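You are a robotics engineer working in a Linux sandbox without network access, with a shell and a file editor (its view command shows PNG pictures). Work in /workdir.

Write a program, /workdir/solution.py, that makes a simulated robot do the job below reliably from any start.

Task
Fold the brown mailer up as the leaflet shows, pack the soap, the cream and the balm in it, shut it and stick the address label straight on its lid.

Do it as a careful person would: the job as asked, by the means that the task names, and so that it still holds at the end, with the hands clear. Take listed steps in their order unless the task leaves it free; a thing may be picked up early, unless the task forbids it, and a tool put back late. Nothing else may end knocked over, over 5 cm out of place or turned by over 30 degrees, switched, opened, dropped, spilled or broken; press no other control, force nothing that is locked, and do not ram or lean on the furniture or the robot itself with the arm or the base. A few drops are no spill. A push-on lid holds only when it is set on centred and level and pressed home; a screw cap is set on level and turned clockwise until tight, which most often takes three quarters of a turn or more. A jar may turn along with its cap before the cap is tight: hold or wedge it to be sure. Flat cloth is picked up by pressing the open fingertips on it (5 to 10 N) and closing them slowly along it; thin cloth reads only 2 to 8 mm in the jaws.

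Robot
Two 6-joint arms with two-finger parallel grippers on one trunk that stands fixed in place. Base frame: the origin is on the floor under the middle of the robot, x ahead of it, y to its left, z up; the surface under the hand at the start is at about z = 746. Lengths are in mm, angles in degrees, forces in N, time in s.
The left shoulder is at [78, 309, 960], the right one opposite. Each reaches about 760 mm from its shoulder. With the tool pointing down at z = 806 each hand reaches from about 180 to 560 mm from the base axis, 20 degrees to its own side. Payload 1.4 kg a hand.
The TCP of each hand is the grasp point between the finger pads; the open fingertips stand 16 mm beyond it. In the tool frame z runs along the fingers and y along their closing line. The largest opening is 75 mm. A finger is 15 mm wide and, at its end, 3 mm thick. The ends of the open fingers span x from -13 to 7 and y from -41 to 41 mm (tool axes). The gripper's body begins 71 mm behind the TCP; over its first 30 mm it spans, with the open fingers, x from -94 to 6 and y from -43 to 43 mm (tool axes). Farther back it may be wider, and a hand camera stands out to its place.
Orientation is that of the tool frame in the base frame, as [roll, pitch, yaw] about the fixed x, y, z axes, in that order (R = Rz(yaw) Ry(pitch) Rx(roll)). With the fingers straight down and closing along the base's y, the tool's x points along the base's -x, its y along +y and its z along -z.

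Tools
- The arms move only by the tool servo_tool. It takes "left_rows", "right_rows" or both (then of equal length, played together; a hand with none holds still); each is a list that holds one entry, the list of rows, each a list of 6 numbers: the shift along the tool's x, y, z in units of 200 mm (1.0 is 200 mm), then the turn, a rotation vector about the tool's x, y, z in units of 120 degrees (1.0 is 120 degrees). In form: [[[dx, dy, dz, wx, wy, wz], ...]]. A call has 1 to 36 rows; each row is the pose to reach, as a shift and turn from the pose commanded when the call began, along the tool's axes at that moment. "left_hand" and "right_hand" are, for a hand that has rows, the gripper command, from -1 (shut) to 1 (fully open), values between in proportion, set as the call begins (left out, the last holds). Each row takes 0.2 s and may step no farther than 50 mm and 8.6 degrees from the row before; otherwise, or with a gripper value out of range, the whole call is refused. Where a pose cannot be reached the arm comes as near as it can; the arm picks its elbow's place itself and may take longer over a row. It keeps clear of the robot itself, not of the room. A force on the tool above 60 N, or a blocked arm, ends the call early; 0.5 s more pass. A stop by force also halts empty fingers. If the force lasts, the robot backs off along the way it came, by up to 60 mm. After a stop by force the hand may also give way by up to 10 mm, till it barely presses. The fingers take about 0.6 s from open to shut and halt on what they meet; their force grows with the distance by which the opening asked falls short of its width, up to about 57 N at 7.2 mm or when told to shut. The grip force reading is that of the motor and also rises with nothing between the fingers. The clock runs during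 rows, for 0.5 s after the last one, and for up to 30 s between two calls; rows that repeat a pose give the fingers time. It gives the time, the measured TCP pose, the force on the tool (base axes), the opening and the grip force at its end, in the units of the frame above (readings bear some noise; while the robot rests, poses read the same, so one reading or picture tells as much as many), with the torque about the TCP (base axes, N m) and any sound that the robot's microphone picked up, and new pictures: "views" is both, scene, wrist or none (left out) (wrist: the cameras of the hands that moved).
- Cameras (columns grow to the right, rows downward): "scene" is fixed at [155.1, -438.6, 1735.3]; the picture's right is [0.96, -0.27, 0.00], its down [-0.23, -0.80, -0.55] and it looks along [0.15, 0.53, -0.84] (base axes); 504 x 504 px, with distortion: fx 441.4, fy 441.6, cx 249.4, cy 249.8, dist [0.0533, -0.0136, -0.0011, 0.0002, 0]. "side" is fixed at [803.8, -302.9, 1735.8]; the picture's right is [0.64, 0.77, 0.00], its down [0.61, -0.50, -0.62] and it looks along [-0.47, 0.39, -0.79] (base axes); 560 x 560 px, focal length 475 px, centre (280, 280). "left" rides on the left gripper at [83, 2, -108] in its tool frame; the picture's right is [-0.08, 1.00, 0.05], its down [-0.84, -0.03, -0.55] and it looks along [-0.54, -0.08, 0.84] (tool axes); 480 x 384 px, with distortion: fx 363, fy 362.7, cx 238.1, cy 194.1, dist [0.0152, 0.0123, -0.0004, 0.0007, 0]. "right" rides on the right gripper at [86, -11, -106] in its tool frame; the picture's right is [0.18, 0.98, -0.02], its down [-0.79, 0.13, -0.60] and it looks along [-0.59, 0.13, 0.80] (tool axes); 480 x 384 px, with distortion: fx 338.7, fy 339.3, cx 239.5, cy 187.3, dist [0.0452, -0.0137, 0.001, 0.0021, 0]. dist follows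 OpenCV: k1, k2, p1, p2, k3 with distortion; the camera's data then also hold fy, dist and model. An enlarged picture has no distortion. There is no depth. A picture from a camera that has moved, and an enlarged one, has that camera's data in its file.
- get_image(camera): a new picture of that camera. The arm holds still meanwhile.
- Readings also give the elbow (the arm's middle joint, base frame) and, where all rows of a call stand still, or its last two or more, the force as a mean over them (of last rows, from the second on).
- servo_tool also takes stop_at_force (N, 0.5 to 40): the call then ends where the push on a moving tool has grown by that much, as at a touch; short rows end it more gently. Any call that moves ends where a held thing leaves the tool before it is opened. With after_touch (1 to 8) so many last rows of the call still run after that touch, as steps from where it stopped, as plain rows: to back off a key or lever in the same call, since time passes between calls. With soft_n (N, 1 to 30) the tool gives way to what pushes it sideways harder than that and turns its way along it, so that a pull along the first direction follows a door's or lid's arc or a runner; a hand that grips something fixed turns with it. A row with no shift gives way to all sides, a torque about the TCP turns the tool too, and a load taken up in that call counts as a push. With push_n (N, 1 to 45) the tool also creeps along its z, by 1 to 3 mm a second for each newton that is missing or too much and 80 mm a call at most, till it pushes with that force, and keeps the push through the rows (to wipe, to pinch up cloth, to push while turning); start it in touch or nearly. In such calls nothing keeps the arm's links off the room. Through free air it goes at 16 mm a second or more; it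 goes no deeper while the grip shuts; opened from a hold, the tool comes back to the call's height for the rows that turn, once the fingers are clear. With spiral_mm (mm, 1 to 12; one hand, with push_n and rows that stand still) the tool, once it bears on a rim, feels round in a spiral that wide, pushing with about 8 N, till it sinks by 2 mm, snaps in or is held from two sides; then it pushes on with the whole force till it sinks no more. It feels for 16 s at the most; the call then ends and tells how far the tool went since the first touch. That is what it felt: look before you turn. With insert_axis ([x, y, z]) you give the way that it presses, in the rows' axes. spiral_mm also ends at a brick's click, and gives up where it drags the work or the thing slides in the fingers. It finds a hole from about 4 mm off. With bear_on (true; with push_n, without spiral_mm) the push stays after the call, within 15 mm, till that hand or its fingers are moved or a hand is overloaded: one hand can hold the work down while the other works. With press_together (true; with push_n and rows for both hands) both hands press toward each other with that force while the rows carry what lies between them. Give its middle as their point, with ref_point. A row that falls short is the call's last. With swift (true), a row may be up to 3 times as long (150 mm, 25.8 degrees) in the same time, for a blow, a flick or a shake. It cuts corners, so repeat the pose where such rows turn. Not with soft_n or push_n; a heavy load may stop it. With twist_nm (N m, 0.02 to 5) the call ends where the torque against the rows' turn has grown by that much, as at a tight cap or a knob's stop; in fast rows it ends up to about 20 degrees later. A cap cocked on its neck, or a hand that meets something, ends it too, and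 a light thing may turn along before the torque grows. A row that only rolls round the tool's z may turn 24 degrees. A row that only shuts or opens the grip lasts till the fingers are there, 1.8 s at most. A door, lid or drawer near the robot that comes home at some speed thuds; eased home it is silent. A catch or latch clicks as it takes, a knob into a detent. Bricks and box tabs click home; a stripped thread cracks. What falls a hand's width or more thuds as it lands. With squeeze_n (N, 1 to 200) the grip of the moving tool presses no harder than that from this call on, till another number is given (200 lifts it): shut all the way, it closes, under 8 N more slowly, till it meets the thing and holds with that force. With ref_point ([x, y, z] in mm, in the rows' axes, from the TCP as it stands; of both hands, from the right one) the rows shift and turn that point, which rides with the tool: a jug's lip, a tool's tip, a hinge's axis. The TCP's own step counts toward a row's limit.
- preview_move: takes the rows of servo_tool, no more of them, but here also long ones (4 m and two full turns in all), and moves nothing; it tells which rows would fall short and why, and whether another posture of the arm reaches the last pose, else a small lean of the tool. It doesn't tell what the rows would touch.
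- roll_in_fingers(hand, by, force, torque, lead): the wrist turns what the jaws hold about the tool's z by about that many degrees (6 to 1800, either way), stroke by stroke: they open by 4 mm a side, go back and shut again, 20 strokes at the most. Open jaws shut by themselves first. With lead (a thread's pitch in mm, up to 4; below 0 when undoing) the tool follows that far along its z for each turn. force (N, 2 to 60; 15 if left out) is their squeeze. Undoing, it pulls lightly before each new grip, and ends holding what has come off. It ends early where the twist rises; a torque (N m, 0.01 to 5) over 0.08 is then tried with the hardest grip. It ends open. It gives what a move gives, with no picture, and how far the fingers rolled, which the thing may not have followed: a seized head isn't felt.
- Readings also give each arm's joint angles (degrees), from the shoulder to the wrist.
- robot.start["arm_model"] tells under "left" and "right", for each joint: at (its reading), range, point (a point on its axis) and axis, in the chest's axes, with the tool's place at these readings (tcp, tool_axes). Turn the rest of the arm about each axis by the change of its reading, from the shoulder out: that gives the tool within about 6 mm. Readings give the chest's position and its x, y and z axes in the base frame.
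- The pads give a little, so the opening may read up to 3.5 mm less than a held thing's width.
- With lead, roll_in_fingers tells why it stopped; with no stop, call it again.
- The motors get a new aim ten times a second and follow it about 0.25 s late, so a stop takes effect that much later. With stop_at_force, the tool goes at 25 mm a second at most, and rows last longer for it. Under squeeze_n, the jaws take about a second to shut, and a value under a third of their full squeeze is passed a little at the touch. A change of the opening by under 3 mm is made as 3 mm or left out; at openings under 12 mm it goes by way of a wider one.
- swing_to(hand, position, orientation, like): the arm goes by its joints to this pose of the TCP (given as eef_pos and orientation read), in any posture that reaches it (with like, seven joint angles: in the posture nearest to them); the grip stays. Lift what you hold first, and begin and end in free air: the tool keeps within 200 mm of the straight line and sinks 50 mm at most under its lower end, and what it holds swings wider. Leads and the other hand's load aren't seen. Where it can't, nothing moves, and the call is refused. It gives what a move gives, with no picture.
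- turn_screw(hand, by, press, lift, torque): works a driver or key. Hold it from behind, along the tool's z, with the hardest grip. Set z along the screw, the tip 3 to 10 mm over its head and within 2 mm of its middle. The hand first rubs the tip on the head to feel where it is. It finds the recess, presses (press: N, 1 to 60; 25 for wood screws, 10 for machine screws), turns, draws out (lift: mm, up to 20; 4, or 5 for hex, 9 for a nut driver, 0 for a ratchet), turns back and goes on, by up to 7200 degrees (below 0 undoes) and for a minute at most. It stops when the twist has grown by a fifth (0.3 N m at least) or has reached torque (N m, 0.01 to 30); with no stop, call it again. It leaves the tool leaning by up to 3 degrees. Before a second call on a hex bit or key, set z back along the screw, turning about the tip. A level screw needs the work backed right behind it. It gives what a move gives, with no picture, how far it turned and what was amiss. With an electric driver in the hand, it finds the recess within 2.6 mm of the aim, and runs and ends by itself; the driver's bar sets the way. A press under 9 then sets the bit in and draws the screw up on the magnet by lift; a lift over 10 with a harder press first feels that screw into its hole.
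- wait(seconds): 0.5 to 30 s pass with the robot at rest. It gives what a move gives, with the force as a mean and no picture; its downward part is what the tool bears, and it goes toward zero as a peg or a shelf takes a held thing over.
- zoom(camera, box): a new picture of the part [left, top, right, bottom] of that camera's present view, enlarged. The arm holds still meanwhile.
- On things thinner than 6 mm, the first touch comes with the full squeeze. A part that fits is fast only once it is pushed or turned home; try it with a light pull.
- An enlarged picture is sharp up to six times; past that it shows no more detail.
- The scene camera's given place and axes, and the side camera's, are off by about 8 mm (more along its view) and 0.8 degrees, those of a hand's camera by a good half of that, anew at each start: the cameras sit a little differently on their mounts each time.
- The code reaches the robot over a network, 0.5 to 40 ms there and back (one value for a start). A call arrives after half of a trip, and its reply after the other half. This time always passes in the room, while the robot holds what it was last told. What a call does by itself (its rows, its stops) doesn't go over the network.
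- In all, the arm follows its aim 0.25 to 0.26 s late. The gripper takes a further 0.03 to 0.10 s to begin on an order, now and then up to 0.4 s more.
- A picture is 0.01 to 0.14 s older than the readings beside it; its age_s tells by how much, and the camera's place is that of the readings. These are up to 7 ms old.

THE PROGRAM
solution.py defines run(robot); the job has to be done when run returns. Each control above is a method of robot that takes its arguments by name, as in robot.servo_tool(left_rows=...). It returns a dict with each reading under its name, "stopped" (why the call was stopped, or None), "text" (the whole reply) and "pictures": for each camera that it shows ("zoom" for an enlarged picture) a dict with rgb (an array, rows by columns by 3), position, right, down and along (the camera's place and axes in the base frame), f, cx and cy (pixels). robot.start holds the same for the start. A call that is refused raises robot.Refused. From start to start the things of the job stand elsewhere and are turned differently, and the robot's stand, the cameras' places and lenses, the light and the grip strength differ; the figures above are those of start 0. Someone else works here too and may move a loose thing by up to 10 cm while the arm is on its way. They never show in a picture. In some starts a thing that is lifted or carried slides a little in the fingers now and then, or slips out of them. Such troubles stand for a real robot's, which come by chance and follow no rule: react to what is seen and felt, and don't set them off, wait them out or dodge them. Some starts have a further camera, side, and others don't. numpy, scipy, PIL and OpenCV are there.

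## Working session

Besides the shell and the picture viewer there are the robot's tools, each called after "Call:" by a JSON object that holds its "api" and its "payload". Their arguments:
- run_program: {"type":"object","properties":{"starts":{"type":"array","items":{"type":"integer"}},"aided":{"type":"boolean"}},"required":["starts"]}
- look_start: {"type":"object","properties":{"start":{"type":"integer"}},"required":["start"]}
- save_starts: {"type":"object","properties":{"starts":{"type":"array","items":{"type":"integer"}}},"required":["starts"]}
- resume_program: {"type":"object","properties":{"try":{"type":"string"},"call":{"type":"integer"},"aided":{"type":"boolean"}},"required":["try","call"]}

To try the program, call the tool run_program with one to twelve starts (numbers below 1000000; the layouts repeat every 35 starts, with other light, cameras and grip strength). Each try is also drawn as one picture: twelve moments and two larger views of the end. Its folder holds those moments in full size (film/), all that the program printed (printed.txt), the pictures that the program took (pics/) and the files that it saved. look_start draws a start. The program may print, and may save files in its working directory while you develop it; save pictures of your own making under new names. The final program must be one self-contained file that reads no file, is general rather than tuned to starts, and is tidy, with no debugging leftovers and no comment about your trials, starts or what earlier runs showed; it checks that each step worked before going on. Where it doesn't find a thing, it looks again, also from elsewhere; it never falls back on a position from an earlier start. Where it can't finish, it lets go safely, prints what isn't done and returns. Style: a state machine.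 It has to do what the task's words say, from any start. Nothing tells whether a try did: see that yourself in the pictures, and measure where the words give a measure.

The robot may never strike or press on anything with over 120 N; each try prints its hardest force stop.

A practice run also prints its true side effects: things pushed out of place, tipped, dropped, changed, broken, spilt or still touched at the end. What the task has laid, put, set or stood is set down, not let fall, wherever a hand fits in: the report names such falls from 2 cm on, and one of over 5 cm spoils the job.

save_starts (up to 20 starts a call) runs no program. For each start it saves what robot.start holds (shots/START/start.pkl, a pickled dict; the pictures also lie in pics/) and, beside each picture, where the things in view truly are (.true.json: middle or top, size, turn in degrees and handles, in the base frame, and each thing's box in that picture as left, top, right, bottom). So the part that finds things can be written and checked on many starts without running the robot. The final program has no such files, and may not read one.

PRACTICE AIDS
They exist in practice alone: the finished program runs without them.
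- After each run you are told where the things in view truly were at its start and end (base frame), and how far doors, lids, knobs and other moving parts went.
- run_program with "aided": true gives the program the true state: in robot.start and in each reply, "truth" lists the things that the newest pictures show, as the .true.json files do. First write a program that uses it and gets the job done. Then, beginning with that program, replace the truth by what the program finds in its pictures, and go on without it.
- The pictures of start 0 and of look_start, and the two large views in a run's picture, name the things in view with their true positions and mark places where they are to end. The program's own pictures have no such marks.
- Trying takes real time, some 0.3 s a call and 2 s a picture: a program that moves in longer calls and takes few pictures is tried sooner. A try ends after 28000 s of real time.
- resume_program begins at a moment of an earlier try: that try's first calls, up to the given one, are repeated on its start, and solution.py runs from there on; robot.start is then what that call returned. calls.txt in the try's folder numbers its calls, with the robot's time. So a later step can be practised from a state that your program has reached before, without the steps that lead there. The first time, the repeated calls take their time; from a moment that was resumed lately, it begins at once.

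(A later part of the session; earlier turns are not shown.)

View /workdir/view/a.png

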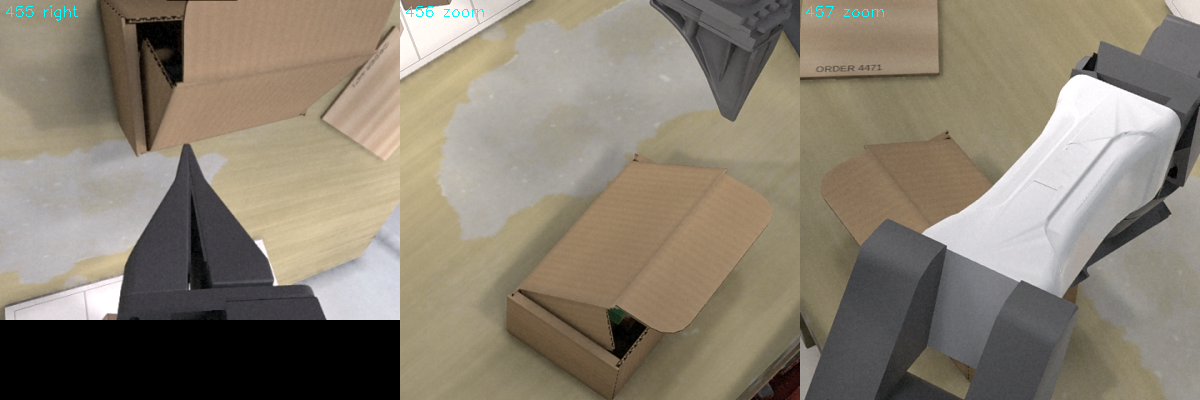

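```bash
cd /workdir; tools/nn 080_start176 'CHECKPOINT tuck' 6 170; for s in 179 180 181 183; do echo; tools/nn 080_start$s 'CHECKPOINT lid' 9 170 | sed 's/ F \[[^]]*\] w [0-9.]*//; s/ r at \[[^]]*\]//'; done; cat src/b_fit.py | sed -n 95,265p
```

```text
413 == tuck 
415 tuck gripped r at [54. -55.1 203.6] err [-0.9 -0.1 -0.3] F [-0.2 -0.8 0.2] w 2.1 
416 tuck turned r at [47.3 -53.7 182.5] err [-1.2 1.3 2.3] F [-1.7 -1.6 1.1] w 2.1 box[394, 26, 761] yaw0 lid=-4 tuck flap=80
420 tuck free r at [6.3 -102.1 221.] err [2.5 -1.2 1.2] F [1.4 2.4 -0.8] w 26.0 tuck flap=44
424 look [1.3 1.4 0.6] 88%/3 tuck 44(99) 1s
424 == lid lid=1

430 == lid lid=1
432 guide [0. -0.4 0.6] err [-2. 0.6 -1.] lid=7 tuck flap=55
433 guide [0.1 -0.2 0.2] err [0. 0.2 2.5] tuck flap=61
434 guide [0.2 -0.5 0.4] err [-1.5 -0.8 0.9] tuck flap=73
436 left the wall l at [-28. 146.6 94.7] err [1.5 -1.8 2.2] box[389, 46, 757] yaw4 tuck flap=66
439 swing 88 7 [0. 0. 0.] 0.2 err [-2.6 0.8 2.5] box[389, 44, 757] yaw4 lid=10 tuck flap=81
440 swing 97 10 [0.3 -0.1 -0.2] -0.3 err [-2.2 1. -1.] lid=12 tuck flap=96
441 swing 100 16 [0.6 -0.1 -0.5] -0.2 err [1.7 1.1 -1.4] lid=16 tuck flap=104
442 swing 100 24 [0.1 -1.1 0.2] -0.3 err [4.3 0.1 1.2] lid=22

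479 == lid box[381, 27, 748] yaw-2 lid=1
481 guide [-0.3 -0.1 0.4] err [1.9 -0.7 -2.] lid=9 tuck flap=54
482 guide [-0.4 -0.1 0.3] err [1.5 -0.4 0.8] tuck flap=61
483 guide [-0.2 0.3 -0.3] err [-0.4 -0.5 2.6] tuck flap=70
485 left the wall l at [-23.5 155.6 93.9] err [3.5 -2.8 1.9] box[374, 40, 748] yaw-1 tuck flap=58
488 swing 88 7.340676102054175 [0. 0. 0.] -0.4 err [-3.9 3.5 5.1] back=91 tuck flap=80
489 swing 97 10 [0.5 -0.3 -0.7] -2.0 err [-4.1 3.8 3.] lid=12 tuck flap=96
490 swing 100 16 [1.2 -0.3 -2.1] -4.7 err [-1.8 -0. -2.9] tuck flap=112
491 swing 100 24 [1.5 0.3 -3.4] -6.6 err [8.2 -1.5 -5.8] lid=14 tuck flap=122

420 == lid lid=1
422 guide [-0.3 -0.3 0.8] err [1. -2. -2.8] lid=8 tuck flap=52
423 guide [-0.4 0.4 -0.1] err [2.9 -1.9 1.5] box[388, 27, 745] yaw2 tuck flap=58
424 guide [-0.6 0.4 0.1] err [0.9 -1.8 1.1] tuck flap=70
426 left the wall l at [-24.5 143.4 97.3] err [3.2 -3.2 5.3] box[388, 28, 745] yaw2 tuck flap=68
429 swing 88 7.6008000274730225 [0. 0. 0.] -1.2 err [-3.1 -1.8 0.2] back=91 lid=10 tuck flap=82
430 swing 97 10 [0.4 0.7 -0.8] -1.3 err [-3.4 -1.2 -1.5] lid=13 tuck flap=94
431 swing 100 16 [1. 1.4 -1.8] -2.0 err [1.5 0.6 -3.9] tuck flap=107
432 swing 100 24 [0.5 0.7 -0.8] -2.0 err [6.4 0.5 -0.7] lid=18

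433 == lid box[389, 26, 744] yaw-1 lid=1
435 guide [-0.1 0.2 -0.] err [1.2 -1. -2.5] lid=8 tuck flap=54
436 guide [-0.2 0.5 -0.4] err [2.3 -1.2 -1.2] tuck flap=64
437 guide [-0.2 0.8 -0.8] err [1.4 -1.1 -1.4] tuck flap=74
439 left the wall l at [-20.6 153.4 97.2] err [4. -3.2 4.8] box[389, 27, 744] yaw0 tuck flap=70
442 swing 88 7 [0. 0. 0.] -0.6 err [-4.2 -1.5 -3.8] lid=12 tuck flap=87
443 swing 97 10 [0.2 -0.2 0.7] -0.4 err [-2. -1.5 -0.8] lid=13 tuck flap=95
444 swing 100 16 [0.4 -0.2 0.8] -1.4 err [2.2 -1.5 1.7] lid=16 tuck flap=100
445 swing 100 24 [0.5 0.4 -0.4] -1.5 err [0.8 -1.8 -1.5] lid=23 tuck flap=103
        px = view.project(points, eye)
        along = view.project(points + np.cross(faces, normals), eye) - px
        across = unit(along[..., ::-1] * vec(1, -1) + 1e-9)
        half = np.abs(((view.project(points + MID * faces, eye) - px) * across).sum(-1))
        half = np.maximum(half, 1.2) * (cut & ((normals * sight).sum(-1) > 0) & (half > 0.3))
        inset = np.tan(np.radians(np.clip(side * bend, 0, 110) / 2))
        points = points + MID * ((side * (half == 0))[..., None] * faces - inset[..., None] * normals)
        px = view.project(points, eye)
        weight = np.linalg.norm(along, axis=-1) * np.linalg.norm(sight, axis=-1) / view.f[0]
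        weight = np.minimum(weight, 1) * np.where(cut, 1 + (half > 0), np.clip((np.abs(bend) - 15) / 30, 0, 1))
        weight *= (sample(view.free, px) > 0.99) & unhidden(poses, points, MARK_PANEL, eye[:3, 3])
        return points, px, across, half, weight

    def evidence(self, px, across, half):
        """How clearly (0 to 1) the picture shows such edges."""
        k = np.round(np.arctan2(across[..., 1], across[..., 0]) * 12 / np.pi).astype(int)
        step = half[..., None] * across
        a, b = self.rises[(k % 24, *self.pixels(px + step))], self.rises[((k + 12) % 24, *self.pixels(px - step))]
        return np.where(half > 0, 0.4 * np.minimum(a, b) + 0.6 * np.maximum(a, b), self.steps[(k % 12, *self.pixels(px))])

    def rate_places(self, place, folds, moves):
        """Agreement with the picture for each move (x, y, turn) of the whole mailer."""
        traced = self.trace(place, folds[None], panel_poses(folds)[None])
        points, _, across, half, weight = (part[traced[-1] > 0][::2] for part in traced)
        eye = inv(place) @ self.view.pose
        scores = np.zeros(len(moves))
        for turn in np.unique(moves[:, 2]):
            here = moves[:, 2] == turn
            px = self.view.project(points @ rot(EZ, turn).T + (moves[here] * (1, 1, 0))[:, None], eye)
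            scores[here] = 2 * (self.evidence(px, across @ rot(EZ, turn)[:2, :2], half) - CHANCE) @ weight
        return scores

    def rate_shapes(self, place, shapes, poses):
        """Each panel's agreement with the picture for each set of folds. An edge in the picture counts only once."""
        points, px, across, half, weight = self.trace(place, shapes, poses)
        gain = self.evidence(px, across, half) - CHANCE
        moving = np.ptp(points, axis=0).max(-1) > 4
        ways = np.round(np.arctan2(across[..., 1], across[..., 0]) * 12 / np.pi).astype(int) % 12
        still = ~moving & (weight > 0).all(0)
        taken = np.zeros(self.steps.shape, np.uint8)
        ends = px[0, :, None] + 3 * across[0, :, None, ::-1] * np.array([(1, -1), (-1, 1)])
        for k, layer in enumerate(taken):
            cv2.polylines(layer, list(np.round(ends[still & ((ways[0] - k + 1) % 12 < 3)]).astype(np.int32)), False, 1, 3)
        gain[moving & (gain > 0) & (taken[(ways, *self.pixels(px))] > 0)] *= 0.2
        return (gain * weight) @ np.eye(len(NAMES))[MARK_PANEL]


class Estimate:
    """The mailer's place and folds as several pictures show them. doubts: how far off (degrees) each fold may be."""

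    def __init__(self, place, angles, doubts, sightings):
        self.base, self.sightings = place, sightings
        self.expected, self.doubts = (np.array([d[n] for n in NAMES], float) for d in (angles, doubts))
        self.x = np.r_[np.zeros(3), self.expected, np.zeros(6 * len(sightings))]
        self.margins, self.sound = dict.fromkeys(NAMES, np.inf), False

    def split(self, x):
        """The folds, and the mailer's place as each camera has it."""
        place = self.base @ placed(*x[:3])
        return x[3:3 + len(NAMES)], [nudge(place, d) for d in x[3 + len(NAMES):].reshape(-1, 6)]

    @property
    def place(self):
        return self.base @ placed(*self.x[:3])

    @property
    def angles(self):
        """The folds, with no panel below the table and a flat blank quite flat."""
        folds = self.split(self.x)[0].copy()
        if np.abs(mark_heights(panel_poses(folds)) - MID).max() < 5:
            folds[:] = 0
        for i in np.repeat(np.arange(len(NAMES)), 6):
            folds[i] += mark_heights(panel_poses(folds))[MARK_PANEL == i].min() < MID - 0.6
        return dict(zip(NAMES, map(float, folds)))

    def seek_place(self, reach, step, turn, turn_step):
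        shifts, turns = np.arange(-reach, reach + 0.1, step), np.arange(-turn, turn + 0.1, turn_step)
        moves = np.stack(np.meshgrid(shifts, shifts, turns), -1)
        scores = [s.rate_places(self.place, self.split(self.x)[0], moves.reshape(-1, 3)).reshape(moves.shape[:3])
                  for s in self.sightings]
        total = sum(s + ndimage.maximum_filter(s, 3) for s in scores) / 2 - 30 * ((moves / (reach, reach, turn)) ** 2).sum(-1)
        self.base = self.place @ placed(*moves.reshape(-1, 3)[total.argmax()])
        self.x[:3] = 0
        return self

    def seek_fold(self, i):
        folds, places = self.split(self.x)
        tries = self.expected[i] + np.arange(-160, 161, 2.0)
        tries = tries[(np.abs(tries - self.expected[i]) <= 3 * self.doubts[i]) & (tries > -60) & (tries < (125 if i else 45))]
        shapes = np.tile(folds, (len(tries), 1))
        shapes[:, i] = tries
        poses = np.array([panel_poses(s) for s in shapes])
        lowest = mark_heights(poses)[:, MARK_PANEL == i].min(1)
        tries, shapes, poses = (part[lowest >= min(-5, lowest.max())] for part in (tries, shapes, poses))
        score = sum(s.rate_shapes(p, shapes, poses) for s, p in zip(self.sightings, places))
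        score = score[:, i] + np.maximum(np.delete(score, i, 1), -3).sum(1)
        score -= 3 * np.log1p(((tries - self.expected[i]) / min(self.doubts[i], 10)) ** 2)
        best = self.x[3 + i] = tries[score.argmax()]
        self.margins[NAMES[i]] = score.max() - score[np.abs(tries - best) > 9].max(initial=score.min())
        self.curves = {**getattr(self, "curves", {}), NAMES[i]: (tries, score)}  # TRACE

    def polish(self, spreads):
        offsets = np.arange(-8, 8.1, 0.5)

        def measure(x, spread):
            folds, places = self.split(x)
            poses = panel_poses(folds)
            matches, weights = [], []
            for sighting, place in zip(self.sightings, places):
                traced = sighting.trace(place, folds[None], poses[None])
                points, px, across, half, weight = (part[traced[-1] > 0] for part in traced)
                owners = MARK_PANEL[traced[-1][0] > 0]
                shown = sighting.evidence(px[:, None] + offsets[:, None] * across[:, None], across[:, None], half[:, None])
                offset, height = peaks(offsets, ndimage.gaussian_filter1d(shown, 1.5, axis=1), spread)
                local = ((points - poses[owners, :3, 3])[:, None] @ poses[owners, :3, :3])[:, 0]
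                matches.append((sighting.view, owners, local, across, px + offset[:, None] * across))
                weights.append(0.3 * weight * height ** 2 * (np.abs(offset) < 2 * spread))

            def residual(y):
                folds, places = self.split(y)
                t = panel_poses(folds)
                return np.concatenate([
                    ((view.project((t[owners, :3, :3] @ local[..., None])[..., 0] + t[owners, :3, 3], inv(place) @ view.pose)
                      - found) * across).sum(1) for (view, owners, local, across, found), place in zip(matches, places)])

            return residual, np.concatenate(weights)

        sigma = np.r_[30, 30, 10, self.doubts + 0.01, np.ravel([s.doubt * vec(1, 1, 1, 0.4, 0.4, 0.3) for s in self.sightings])]
        mean = np.r_[self.x[:3], self.expected, np.zeros(6 * len(self.sightings))]
        self.x = refine(self.x, sigma, measure, spreads, mean)[0]

    def agreement(self):
        """Per picture and panel, the weight of the edges that show where they should, and that of all that should."""
        folds, places = self.split(self.x)
        sums = []
        for sighting, place in zip(self.sightings, places):
            _, px, across, half, weight = sighting.trace(place, folds[None], panel_poses(folds)[None])
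            sums.append([np.bincount(MARK_PANEL, w[0]) for w in (weight * sighting.evidence(px, across, half), weight)])
        return np.swapaxes(sums, 0, 1)

    def share(self):
        shown, due = self.agreement()
        return shown.sum() / (due.sum() + 30)

    def merit(self):
        shown, due = self.agreement()
        return (shown - CHANCE * due).sum()

    def vague(self):
        """The folds that were sought far and wide, and that the pictures do not settle."""
        return (np.array(list(self.margins.values())) < 10) & (self.doubts > 10)

    def fit(self):
        """Fit the place, then each fold. Where a panel does not show as it should, its folds are sought afresh."""
        self.seek_place(16, 2, 6, 1)
        self.polish((3, 2))
        unsure = self.doubts > 2
        for attempt in range(3 * (self.share() > 0.33)):
            for i in np.flatnonzero(unsure):
                self.seek_fold(i)
            self.polish((3, 2, 1.5))
            shown, due = self.agreement().sum(1)
            amiss = shown < 0.55 * due - 2
            for i in range(len(NAMES) - 1, 1, -1):
                amiss[NAMES.index(PANELS[NAMES[i]].parent)] |= amiss[i]
            amiss &= self.doubts > 2
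            self.doubts[amiss], self.sound = 40, not amiss.any()
            unsure = amiss | self.vague()
            if self.sound and (attempt or not unsure.any()):
                break
        return self
```

```bash
cd /workdir; sed -n '/def take_side/,/def square_back/p' src/i_sides.py | head -70; grep -n "def " src/h_walls.py src/i_sides.py
```

```text
    def take_side(self, hand):
        """Grip a finished side wall from above, near its front end."""
        if self.holds.get(hand) == "side":
            return
        s = SIGN[hand]
        crease = self.rim("bottom", (-12, s * WIDTH), s * 90)

        def at(lean):
            return fork(crease, s, 9.7, 0, -s * lean, MID, 42)

        pose = at(*self.choose(hand, [(abs(b - 48) / 50, (b,)) for b in range(20, 57, 4)], [(at, self.angles, 36)],
                               skip=[n for n in PANELS if n.startswith(hand) and "wing" not in n]))
        self.go(hand, shifted(pose, 36 * EZ), 36, [pose])
        self.rig.grip(hand, 0)
        st(self, "took", hand)  # TRACE
        self.holds[hand] = "side"
        if not 6 < self.arms[hand].opening < 12:
            raise Failure("the side wall is not in the fingers")
        self.grasp = inv(self.place) @ pose
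        self.rig.press(hand, -6 * EZ)

    def follow(self, hand):
        """The box stands where the hand that grips it has got to."""
        pose = self.arms[hand].pose
        turn = placed(0, 0, heading_of(pose @ inv(self.grasp)))
        self.place = shifted(turn, (pose[:3, 3] - apply(turn, self.grasp[:3, 3])) * vec(1, 1, 0))

    def carry(self, hand, place):
        """Slide the held box to another place."""
        self.shove(hand, [place @ self.grasp] * 2, [np.zeros(3), -8 * EZ], 50)
        self.follow(hand)

    def heel(self, hand, rise):
        """Roll the held box so that its flap on the far side from this hand leaves the table."""
        foot = EAR_END if self.angles[hand + " back ear"] < 45 else WIDTH
        pose = self.place @ hinge(SIGN[hand] * foot * EY, -SIGN[hand] * EX, math.degrees(rise / (foot + INNER_END))) @ self.grasp
        self.shove(hand, [pose, pose], [np.zeros(3), -12 * EZ * (rise == 0)], 40)
        if rise == 0:
            self.follow(hand)

    def raise_flap(self, hand):
        """Carry the side flap up by its edge until the outer wall stands and the inner wall leans in."""
        s, opening = SIGN[hand], 30
        crease = self.rim("bottom", (-2, s * WIDTH), s * 90)
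        length = INNER_END - INNER_AT

        def at(lean, outer, roll):
            tilt = np.interp(outer, (10, 90), (40, 25))
            tip = on_flap(outer, roll, length) - polar(15, max(outer + roll, 90 - tilt))
            return fork(crease, s, opening, tilt, -s * lean * min(1, outer / 60), tip[0], max(tip[1], 4))

        steps = ((10, 8), (25, 12), (45, 16), (65, 22), (82, 32), (92, 50), (94, 75))
        lean, = self.choose(hand, [(b / 200, (b,)) for b in range(0, 41, 5)],
                            [(lambda b, k=k: at(b, *k), self.angles, opening) for k in steps[2::2]])
        self.go(hand, fork(crease, s, 50, 40, 0, 180, 75), 50)
        edge = on_flap(self.angles[hand + " outer"], self.angles[hand + " top"] + self.angles[hand + " inner"], length)
        self.heel(other(hand), max(72 - edge[1], 1))
        st(self, "heeled", other(hand))  # TRACE
        self.rig.line(hand, [fork(crease, s, 50, 40, 0, *tip) for tip in ((150, 56), (108, 38))], 50)
        self.heel(other(hand), 0)
        crease = self.rim("bottom", (-2, s * WIDTH), s * 90)
        st(self, "under", hand)  # TRACE
        self.shove(hand, [at(lean, *k) for k in steps[1:]], [crease[:3, :3] @ vec(0, *polar(1, sum(k) + 90)) for k in steps[1:]],
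                   60, opening)
        st(self, "flap up", hand)  # TRACE
        self.rig.call("wait", seconds=5)
        self.rig.line(hand, [at(lean, *k) for k in ((85, 55), (65, 40), (45, 28), (32, 22))], 80)
        st(self, "flap eased", hand)  # TRACE
        self.angles.update({hand + " outer": 36, hand + " top": 33, hand + " inner": 3})

src/h_walls.py:9:def turned_for_folding(x, y):
src/h_walls.py:17:    def flap_rim(self, side, u, outer=0.0, roll=0.0):
src/h_walls.py:21:    def pry(self, hand):
src/h_walls.py:27:        def at(out, up, tilt):
src/h_walls.py:30:        def astray():
src/h_walls.py:33:        def table():
src/h_walls.py:59:    def tip_up(self):
src/h_walls.py:64:        def grasp(lean, angle=0.0, share=0.0, opening=THICK):
src/h_walls.py:96:    def behind(self, panel, point, changes, off=0.0):
src/h_walls.py:102:    def raise_back(self):
src/h_walls.py:122:    def crease(self, hand, panel, point, shapes, force, seconds, rest):
src/h_walls.py:133:    def square_back(self, hand):
src/h_walls.py:138:    def bear_down(self, hand, wall, spot=TIP):
src/h_walls.py:152:    def hold_flap(self):
src/h_walls.py:156:    def set_back(self):
src/h_walls.py:173:    def set_front(self):
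src/h_walls.py:179:        def at(way, tilt, lean, angle, out=0.0):
src/h_walls.py:197:    def fold_ear(self, side, wall):
src/i_sides.py:6:def on_flap(outer, roll, along):
src/i_sides.py:14:    def take_front(self, hand, shapes=()):
src/i_sides.py:22:        def at(way, lean, v):
src/i_sides.py:41:    def take_side(self, hand):
src/i_sides.py:48:        def at(lean):
src/i_sides.py:62:    def follow(self, hand):
src/i_sides.py:68:    def carry(self, hand, place):
src/i_sides.py:73:    def heel(self, hand, rise):
src/i_sides.py:81:    def raise_flap(self, hand):
src/i_sides.py:87:        def at(lean, outer, roll):
src/i_sides.py:111:    def roll_flap(self, hand):
src/i_sides.py:117:        def over(lean, outer, roll, tilt, off=0.0):
src/i_sides.py:122:        def astride(lean, opening, height, tilt):
```

```bash
cd /workdir && wc -l src/*.py
```

```text
   164 src/a_kin.py
   312 src/b_card.py
   265 src/b_fit.py
   354 src/c_rig.py
   140 src/d_plan.py
   173 src/e_survey.py
   235 src/f_moves.py
   280 src/g_sight.py
   206 src/h_walls.py
   171 src/i_sides.py
    83 src/j_pack.py
   163 src/k_lid.py
   113 src/m_label.py
   307 src/n_job.py
   150 src/z_dev.py
  3116 total
```

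```bash
cd /workdir && cat src/k_lid.py
```

```text
from j_pack import *  # DEV


# ---------------------------------------------------------------- the lid

SPRING = 0.64


class Closer(Packer):

    def on_wing(self, hand, lean, angle):
        s = SIGN[hand]
        rim = self.rim(hand + " wing", (LID_AT + 66, s * (WING_AT + 26)), 0, self.shape({hand + " wing": angle}))
        return fork(rim, s, THICK, 90, -s * lean)

    def take_wing(self, hand, lean, angle):
        pose = self.on_wing(hand, lean, angle)
        self.go(hand, backed(pose, 50), 32, [pose])
        self.rig.grip(hand, 0)
        st(self, "wing gripped", hand)  # TRACE
        if not 1 < self.arms[hand].opening < 5:
            raise Failure("the wing is not in the fingers")

    def turn_wing(self, hand):
        """Grip the wing and turn it, so that its crease gives and the lid's does not."""
        wing = hand + " wing"
        now = self.angles[wing]
        lean, end = self.choose(
            hand, [(abs(b - 45) / 100 + (150 - e) / 50, (b, e)) for b in range(35, 61, 5) for e in range(90, 151, 5)],
            [(lambda b, e, k=k: self.on_wing(hand, b, now + k * (e - now)), self.angles, 30 if k < 1 else THICK)
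             for k in (0, 0.6, 1)], skip=[wing])
        rest = SPRING * (end - 11)
        self.take_wing(hand, lean, now)
        self.rig.line(hand, [self.on_wing(hand, lean, a) for a in np.linspace(now, end, 22)])
        st(self, "wing turned", hand)  # TRACE
        self.rig.call("wait", seconds=3)
        self.rig.line(hand, [self.on_wing(hand, lean, a) for a in np.linspace(end, rest, 10)])
        self.rig.grip(hand, 26, 2)
        self.rig.line(hand, [backed(self.arms[hand].goal, 50)])
        st(self, "wing free", hand)  # TRACE
        self.angles[wing] = rest - 6

    def pinch_wing(self, hand, end=155):
        """One finger pushes the wing on round and pinches it toward the other, which backs the lid."""
        s, opening, inward = SIGN[hand], 38, 30
        crease = self.rim("lid", (LID_AT + 58, s * WING_AT), s * 90)

        def at(lean, out, opening=opening):
            return fork(crease, s, opening, 90, s * lean, out, -2 * (opening > 30))

        lean, = self.choose(hand, [(abs(b - 28) / 60, (b,)) for b in range(12, 37, 4)],
                            [(lambda b, k=k: at(b, k), self.angles, opening) for k in (45, -inward)], skip=[hand + " wing"])
        self.go(hand, at(lean, 50), opening, [at(lean, 18)])
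        steps = (0, -15, -inward)
        self.guide(hand, [at(lean, k) for k in steps], [2.2 * crease[:3, :3] @ unit(vec(0, -opening, k)) for k in steps])
        narrow = inward * math.tan(math.radians(180 - end)) + THICK
        self.shove(hand, [at(lean, -inward, narrow)] * 3, [-3 * crease[:3, 1]] * 3, 40, narrow)
        st(self, "wing pinched", hand)  # TRACE
        self.rig.call("wait", seconds=4)
        self.shove(hand, [at(lean, -inward), at(lean, 30)], [np.zeros(3)] * 2, 70, opening)
        st(self, "wing free", hand)  # TRACE
        self.angles[hand + " wing"] = 88

    def break_tuck(self, hand):
        """Grip the tuck and turn it square, so that its crease gives and the lid's does not."""
        s = SIGN[hand]

        def at(lean, v, angle):
            rim = self.rim("tuck", (TUCK_AT + 30, s * v), 0, self.shape({"tuck": angle, "lid": min(0, 22 - 0.4 * angle)}))
            return fork(rim, s, THICK, 90, -s * lean)

        now = self.angles["tuck"]
        *pick, end = self.choose(
            hand, [(abs(b - 50) / 200 + (100 - e) / 40, (b, v, e))
                   for b in range(20, 76, 5) for v in (15, 35, 55) for e in range(70, 101, 5)],
            [(lambda b, v, e, k=k: at(b, v, now + k * (e - now)), self.angles, 26 if k < 1 else THICK) for k in (0, 0.6, 1)],
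            skip=["tuck"])
        rest = SPRING * (end - 11)
        self.go(hand, backed(at(*pick, now), 60), 30, [at(*pick, now)])
        self.rig.grip(hand, 0)
        st(self, "tuck gripped", hand)  # TRACE
        if not 1 < self.arms[hand].opening < 5:
            raise Failure("the tuck is not in the fingers")
        self.rig.line(hand, [at(*pick, a) for a in np.linspace(now, end, 14)], 50)
        st(self, "tuck turned", hand)  # TRACE
        self.rig.call("wait", seconds=3)
        self.rig.line(hand, [at(*pick, a) for a in np.linspace(end, rest, 7)], 50)
        self.rig.grip(hand, 26, 2)
        self.rig.line(hand, [backed(at(*pick, rest), 60)])
        st(self, "tuck free", hand)  # TRACE
        self.angles["tuck"] = rest

    def shut_lid(self, hand):
        """Two fingertips take the corner between lid and tuck, which curls the tuck in, and swing it into the box.

        The tuck is bent no more than it must be: its spring against the front wall keeps the lid down.
        """
        s, mate, arm, opening = SIGN[hand], other(hand), self.arms[hand], 47
        ahead = self.place[:3, 0]

        def corner(lid):
            return self.rim("lid", (TUCK_AT, 0), 0, self.shape({"lid": lid}))

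        def at(lean, tuck, lid, off=0.0):
            tilt = min(92 + lid, 112)
            along = min(47, (opening * math.sin(math.radians(tilt)) - 2) / math.sin(math.radians(tuck)))
            tip = polar(along, tuck) + polar(MID + off, tuck - 90) + (0, MID) + polar(opening, -tilt)
            tip += polar(6.2 * math.sin(math.radians(lean)), 90 - tilt)
            return fork(corner(lid), s, opening, tilt, -s * lean, *tip)

        def on_lid(lid, tilt):
            inward = 32 + 6.2 * math.sin(math.radians(lean)) * -math.sin(math.radians(tilt))
            return fork(corner(lid), s, opening, tilt, -s * lean, -inward, 6.2 * math.sin(math.radians(lean)) * math.cos(math.radians(tilt)))

        bent, ajar = self.angles["tuck"], self.angles["lid"]
        tucked = ajar > 66 and bent > 70
        start = (110, 66) if tucked else (bent, ajar, 14)
        lean, = self.choose(hand, [(b / 150, (b,)) for b in range(0, 51, 5)],
                            [(lambda b, k=k: at(b, *k), self.shape({"tuck": k[0], "lid": k[1]}), opening)
                             for k in (start, (110, 66))], False, ["tuck", "lid", "front"])
        if tucked:
            self.go(hand, shifted(on_lid(ajar, 140), 15 * EZ), opening)
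        else:
            self.go(hand, at(lean, *start), opening)
            self.guide(hand, [at(lean, max(a, bent), ajar + 4) for a in (55, 66, 76)], [-0.4 * ahead - 1.8 * EZ, -2.2 * EZ, -2.6 * EZ])
            self.angles.update(tuck=max(76, bent), lid=ajar + 4)
        if self.holds.pop(mate, None):
            self.rig.grip(mate, 24, 2)
            out = shifted(self.arms[mate].goal, 36 * EZ - 14 * ahead)
            self.rig.line(mate, [out] * 4 + [shifted(out, 14 * EZ - 60 * s * self.place[:3, 1])], push=EZ)
            st(self, "left the wall", mate)  # TRACE
        clear, backstop = self.plan(mate, [self.behind("back", (106, -s * v), {}, off) for v, off in ((30, 12), (0, 0))])
        self.go(mate, clear, 0, [backstop], 40)
        origin, extra = self.place, np.zeros(3)

        def swing(pose, tuck, lid, on_tuck):
            shape = self.shape({"tuck": tuck, "lid": lid})
            on_face = (220 - on_tuck * (47 + 108 * math.cos(math.radians(tuck)))) / 80
            push = on_tuck * self.panel("tuck", shape)[:3, 2] + on_face * self.panel("lid", shape)[:3, 2] + extra
            path = through(arm.goal, [pose()], 40)
            pushes = np.linspace(arm.push, push, len(path) + 1)[1:]
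            self.rig.play({hand: path, mate: [backstop]}, None,
                          {hand: pushes, mate: [-0.7 * max(p @ ahead, 0) * ahead for p in pushes]})
            self.angles.update(tuck=SPRING * (tuck - 11), lid=max(ajar, SPRING * (lid - 11)))
            self.place = shifted(origin, ((self.arms[mate].tip - apply(backstop, TIP)) @ ahead) * ahead)
            st(self, f"swing {tuck} {lid} {extra} {gap(origin, self.place)[0]:.1f}", hand)  # TRACE
            return np.clip(extra + 0.6 * arm.lag(pose()), -3.5, 3.5)

        for tuck, lid in ((88, 7), (97, 10), (100, 16), (100, 24), (101, 32), (105, 40), (110, 47), (113, 53), (113, 58), (113, 63)):
            lid = max(lid, ajar + 5)
            if not tucked:
                extra = swing(lambda: at(lean, tuck, lid), tuck, lid, 4.2)
        for lid, tilt, on_tuck in ((67, 116, 3), (71, 126, 1), (76, 140, 0), (83, 158, 0)):
            if lid > ajar:
                extra = swing(lambda: on_lid(lid, tilt), 100, lid, on_tuck)
        for lid, tilt, force in ((91, 172, 6), (93, 172, 12)):
            self.shove(hand, [on_lid(lid, tilt)] * 2, [-force * EZ] * 2, 40)
            st(self, "pressed", hand); note(self.rig.heard, tr("lid", "tuck flap"))  # TRACE
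        self.angles.update({"lid": 90, "tuck": 90, "left wing": 90, "right wing": 90})
        self.rig.line(mate, [clear])
        self.rig.call("wait", seconds=15)
        self.lift_off(hand, 70)
        st(self, "off", hand); note(tr("lid", "tuck flap"))  # TRACE
```

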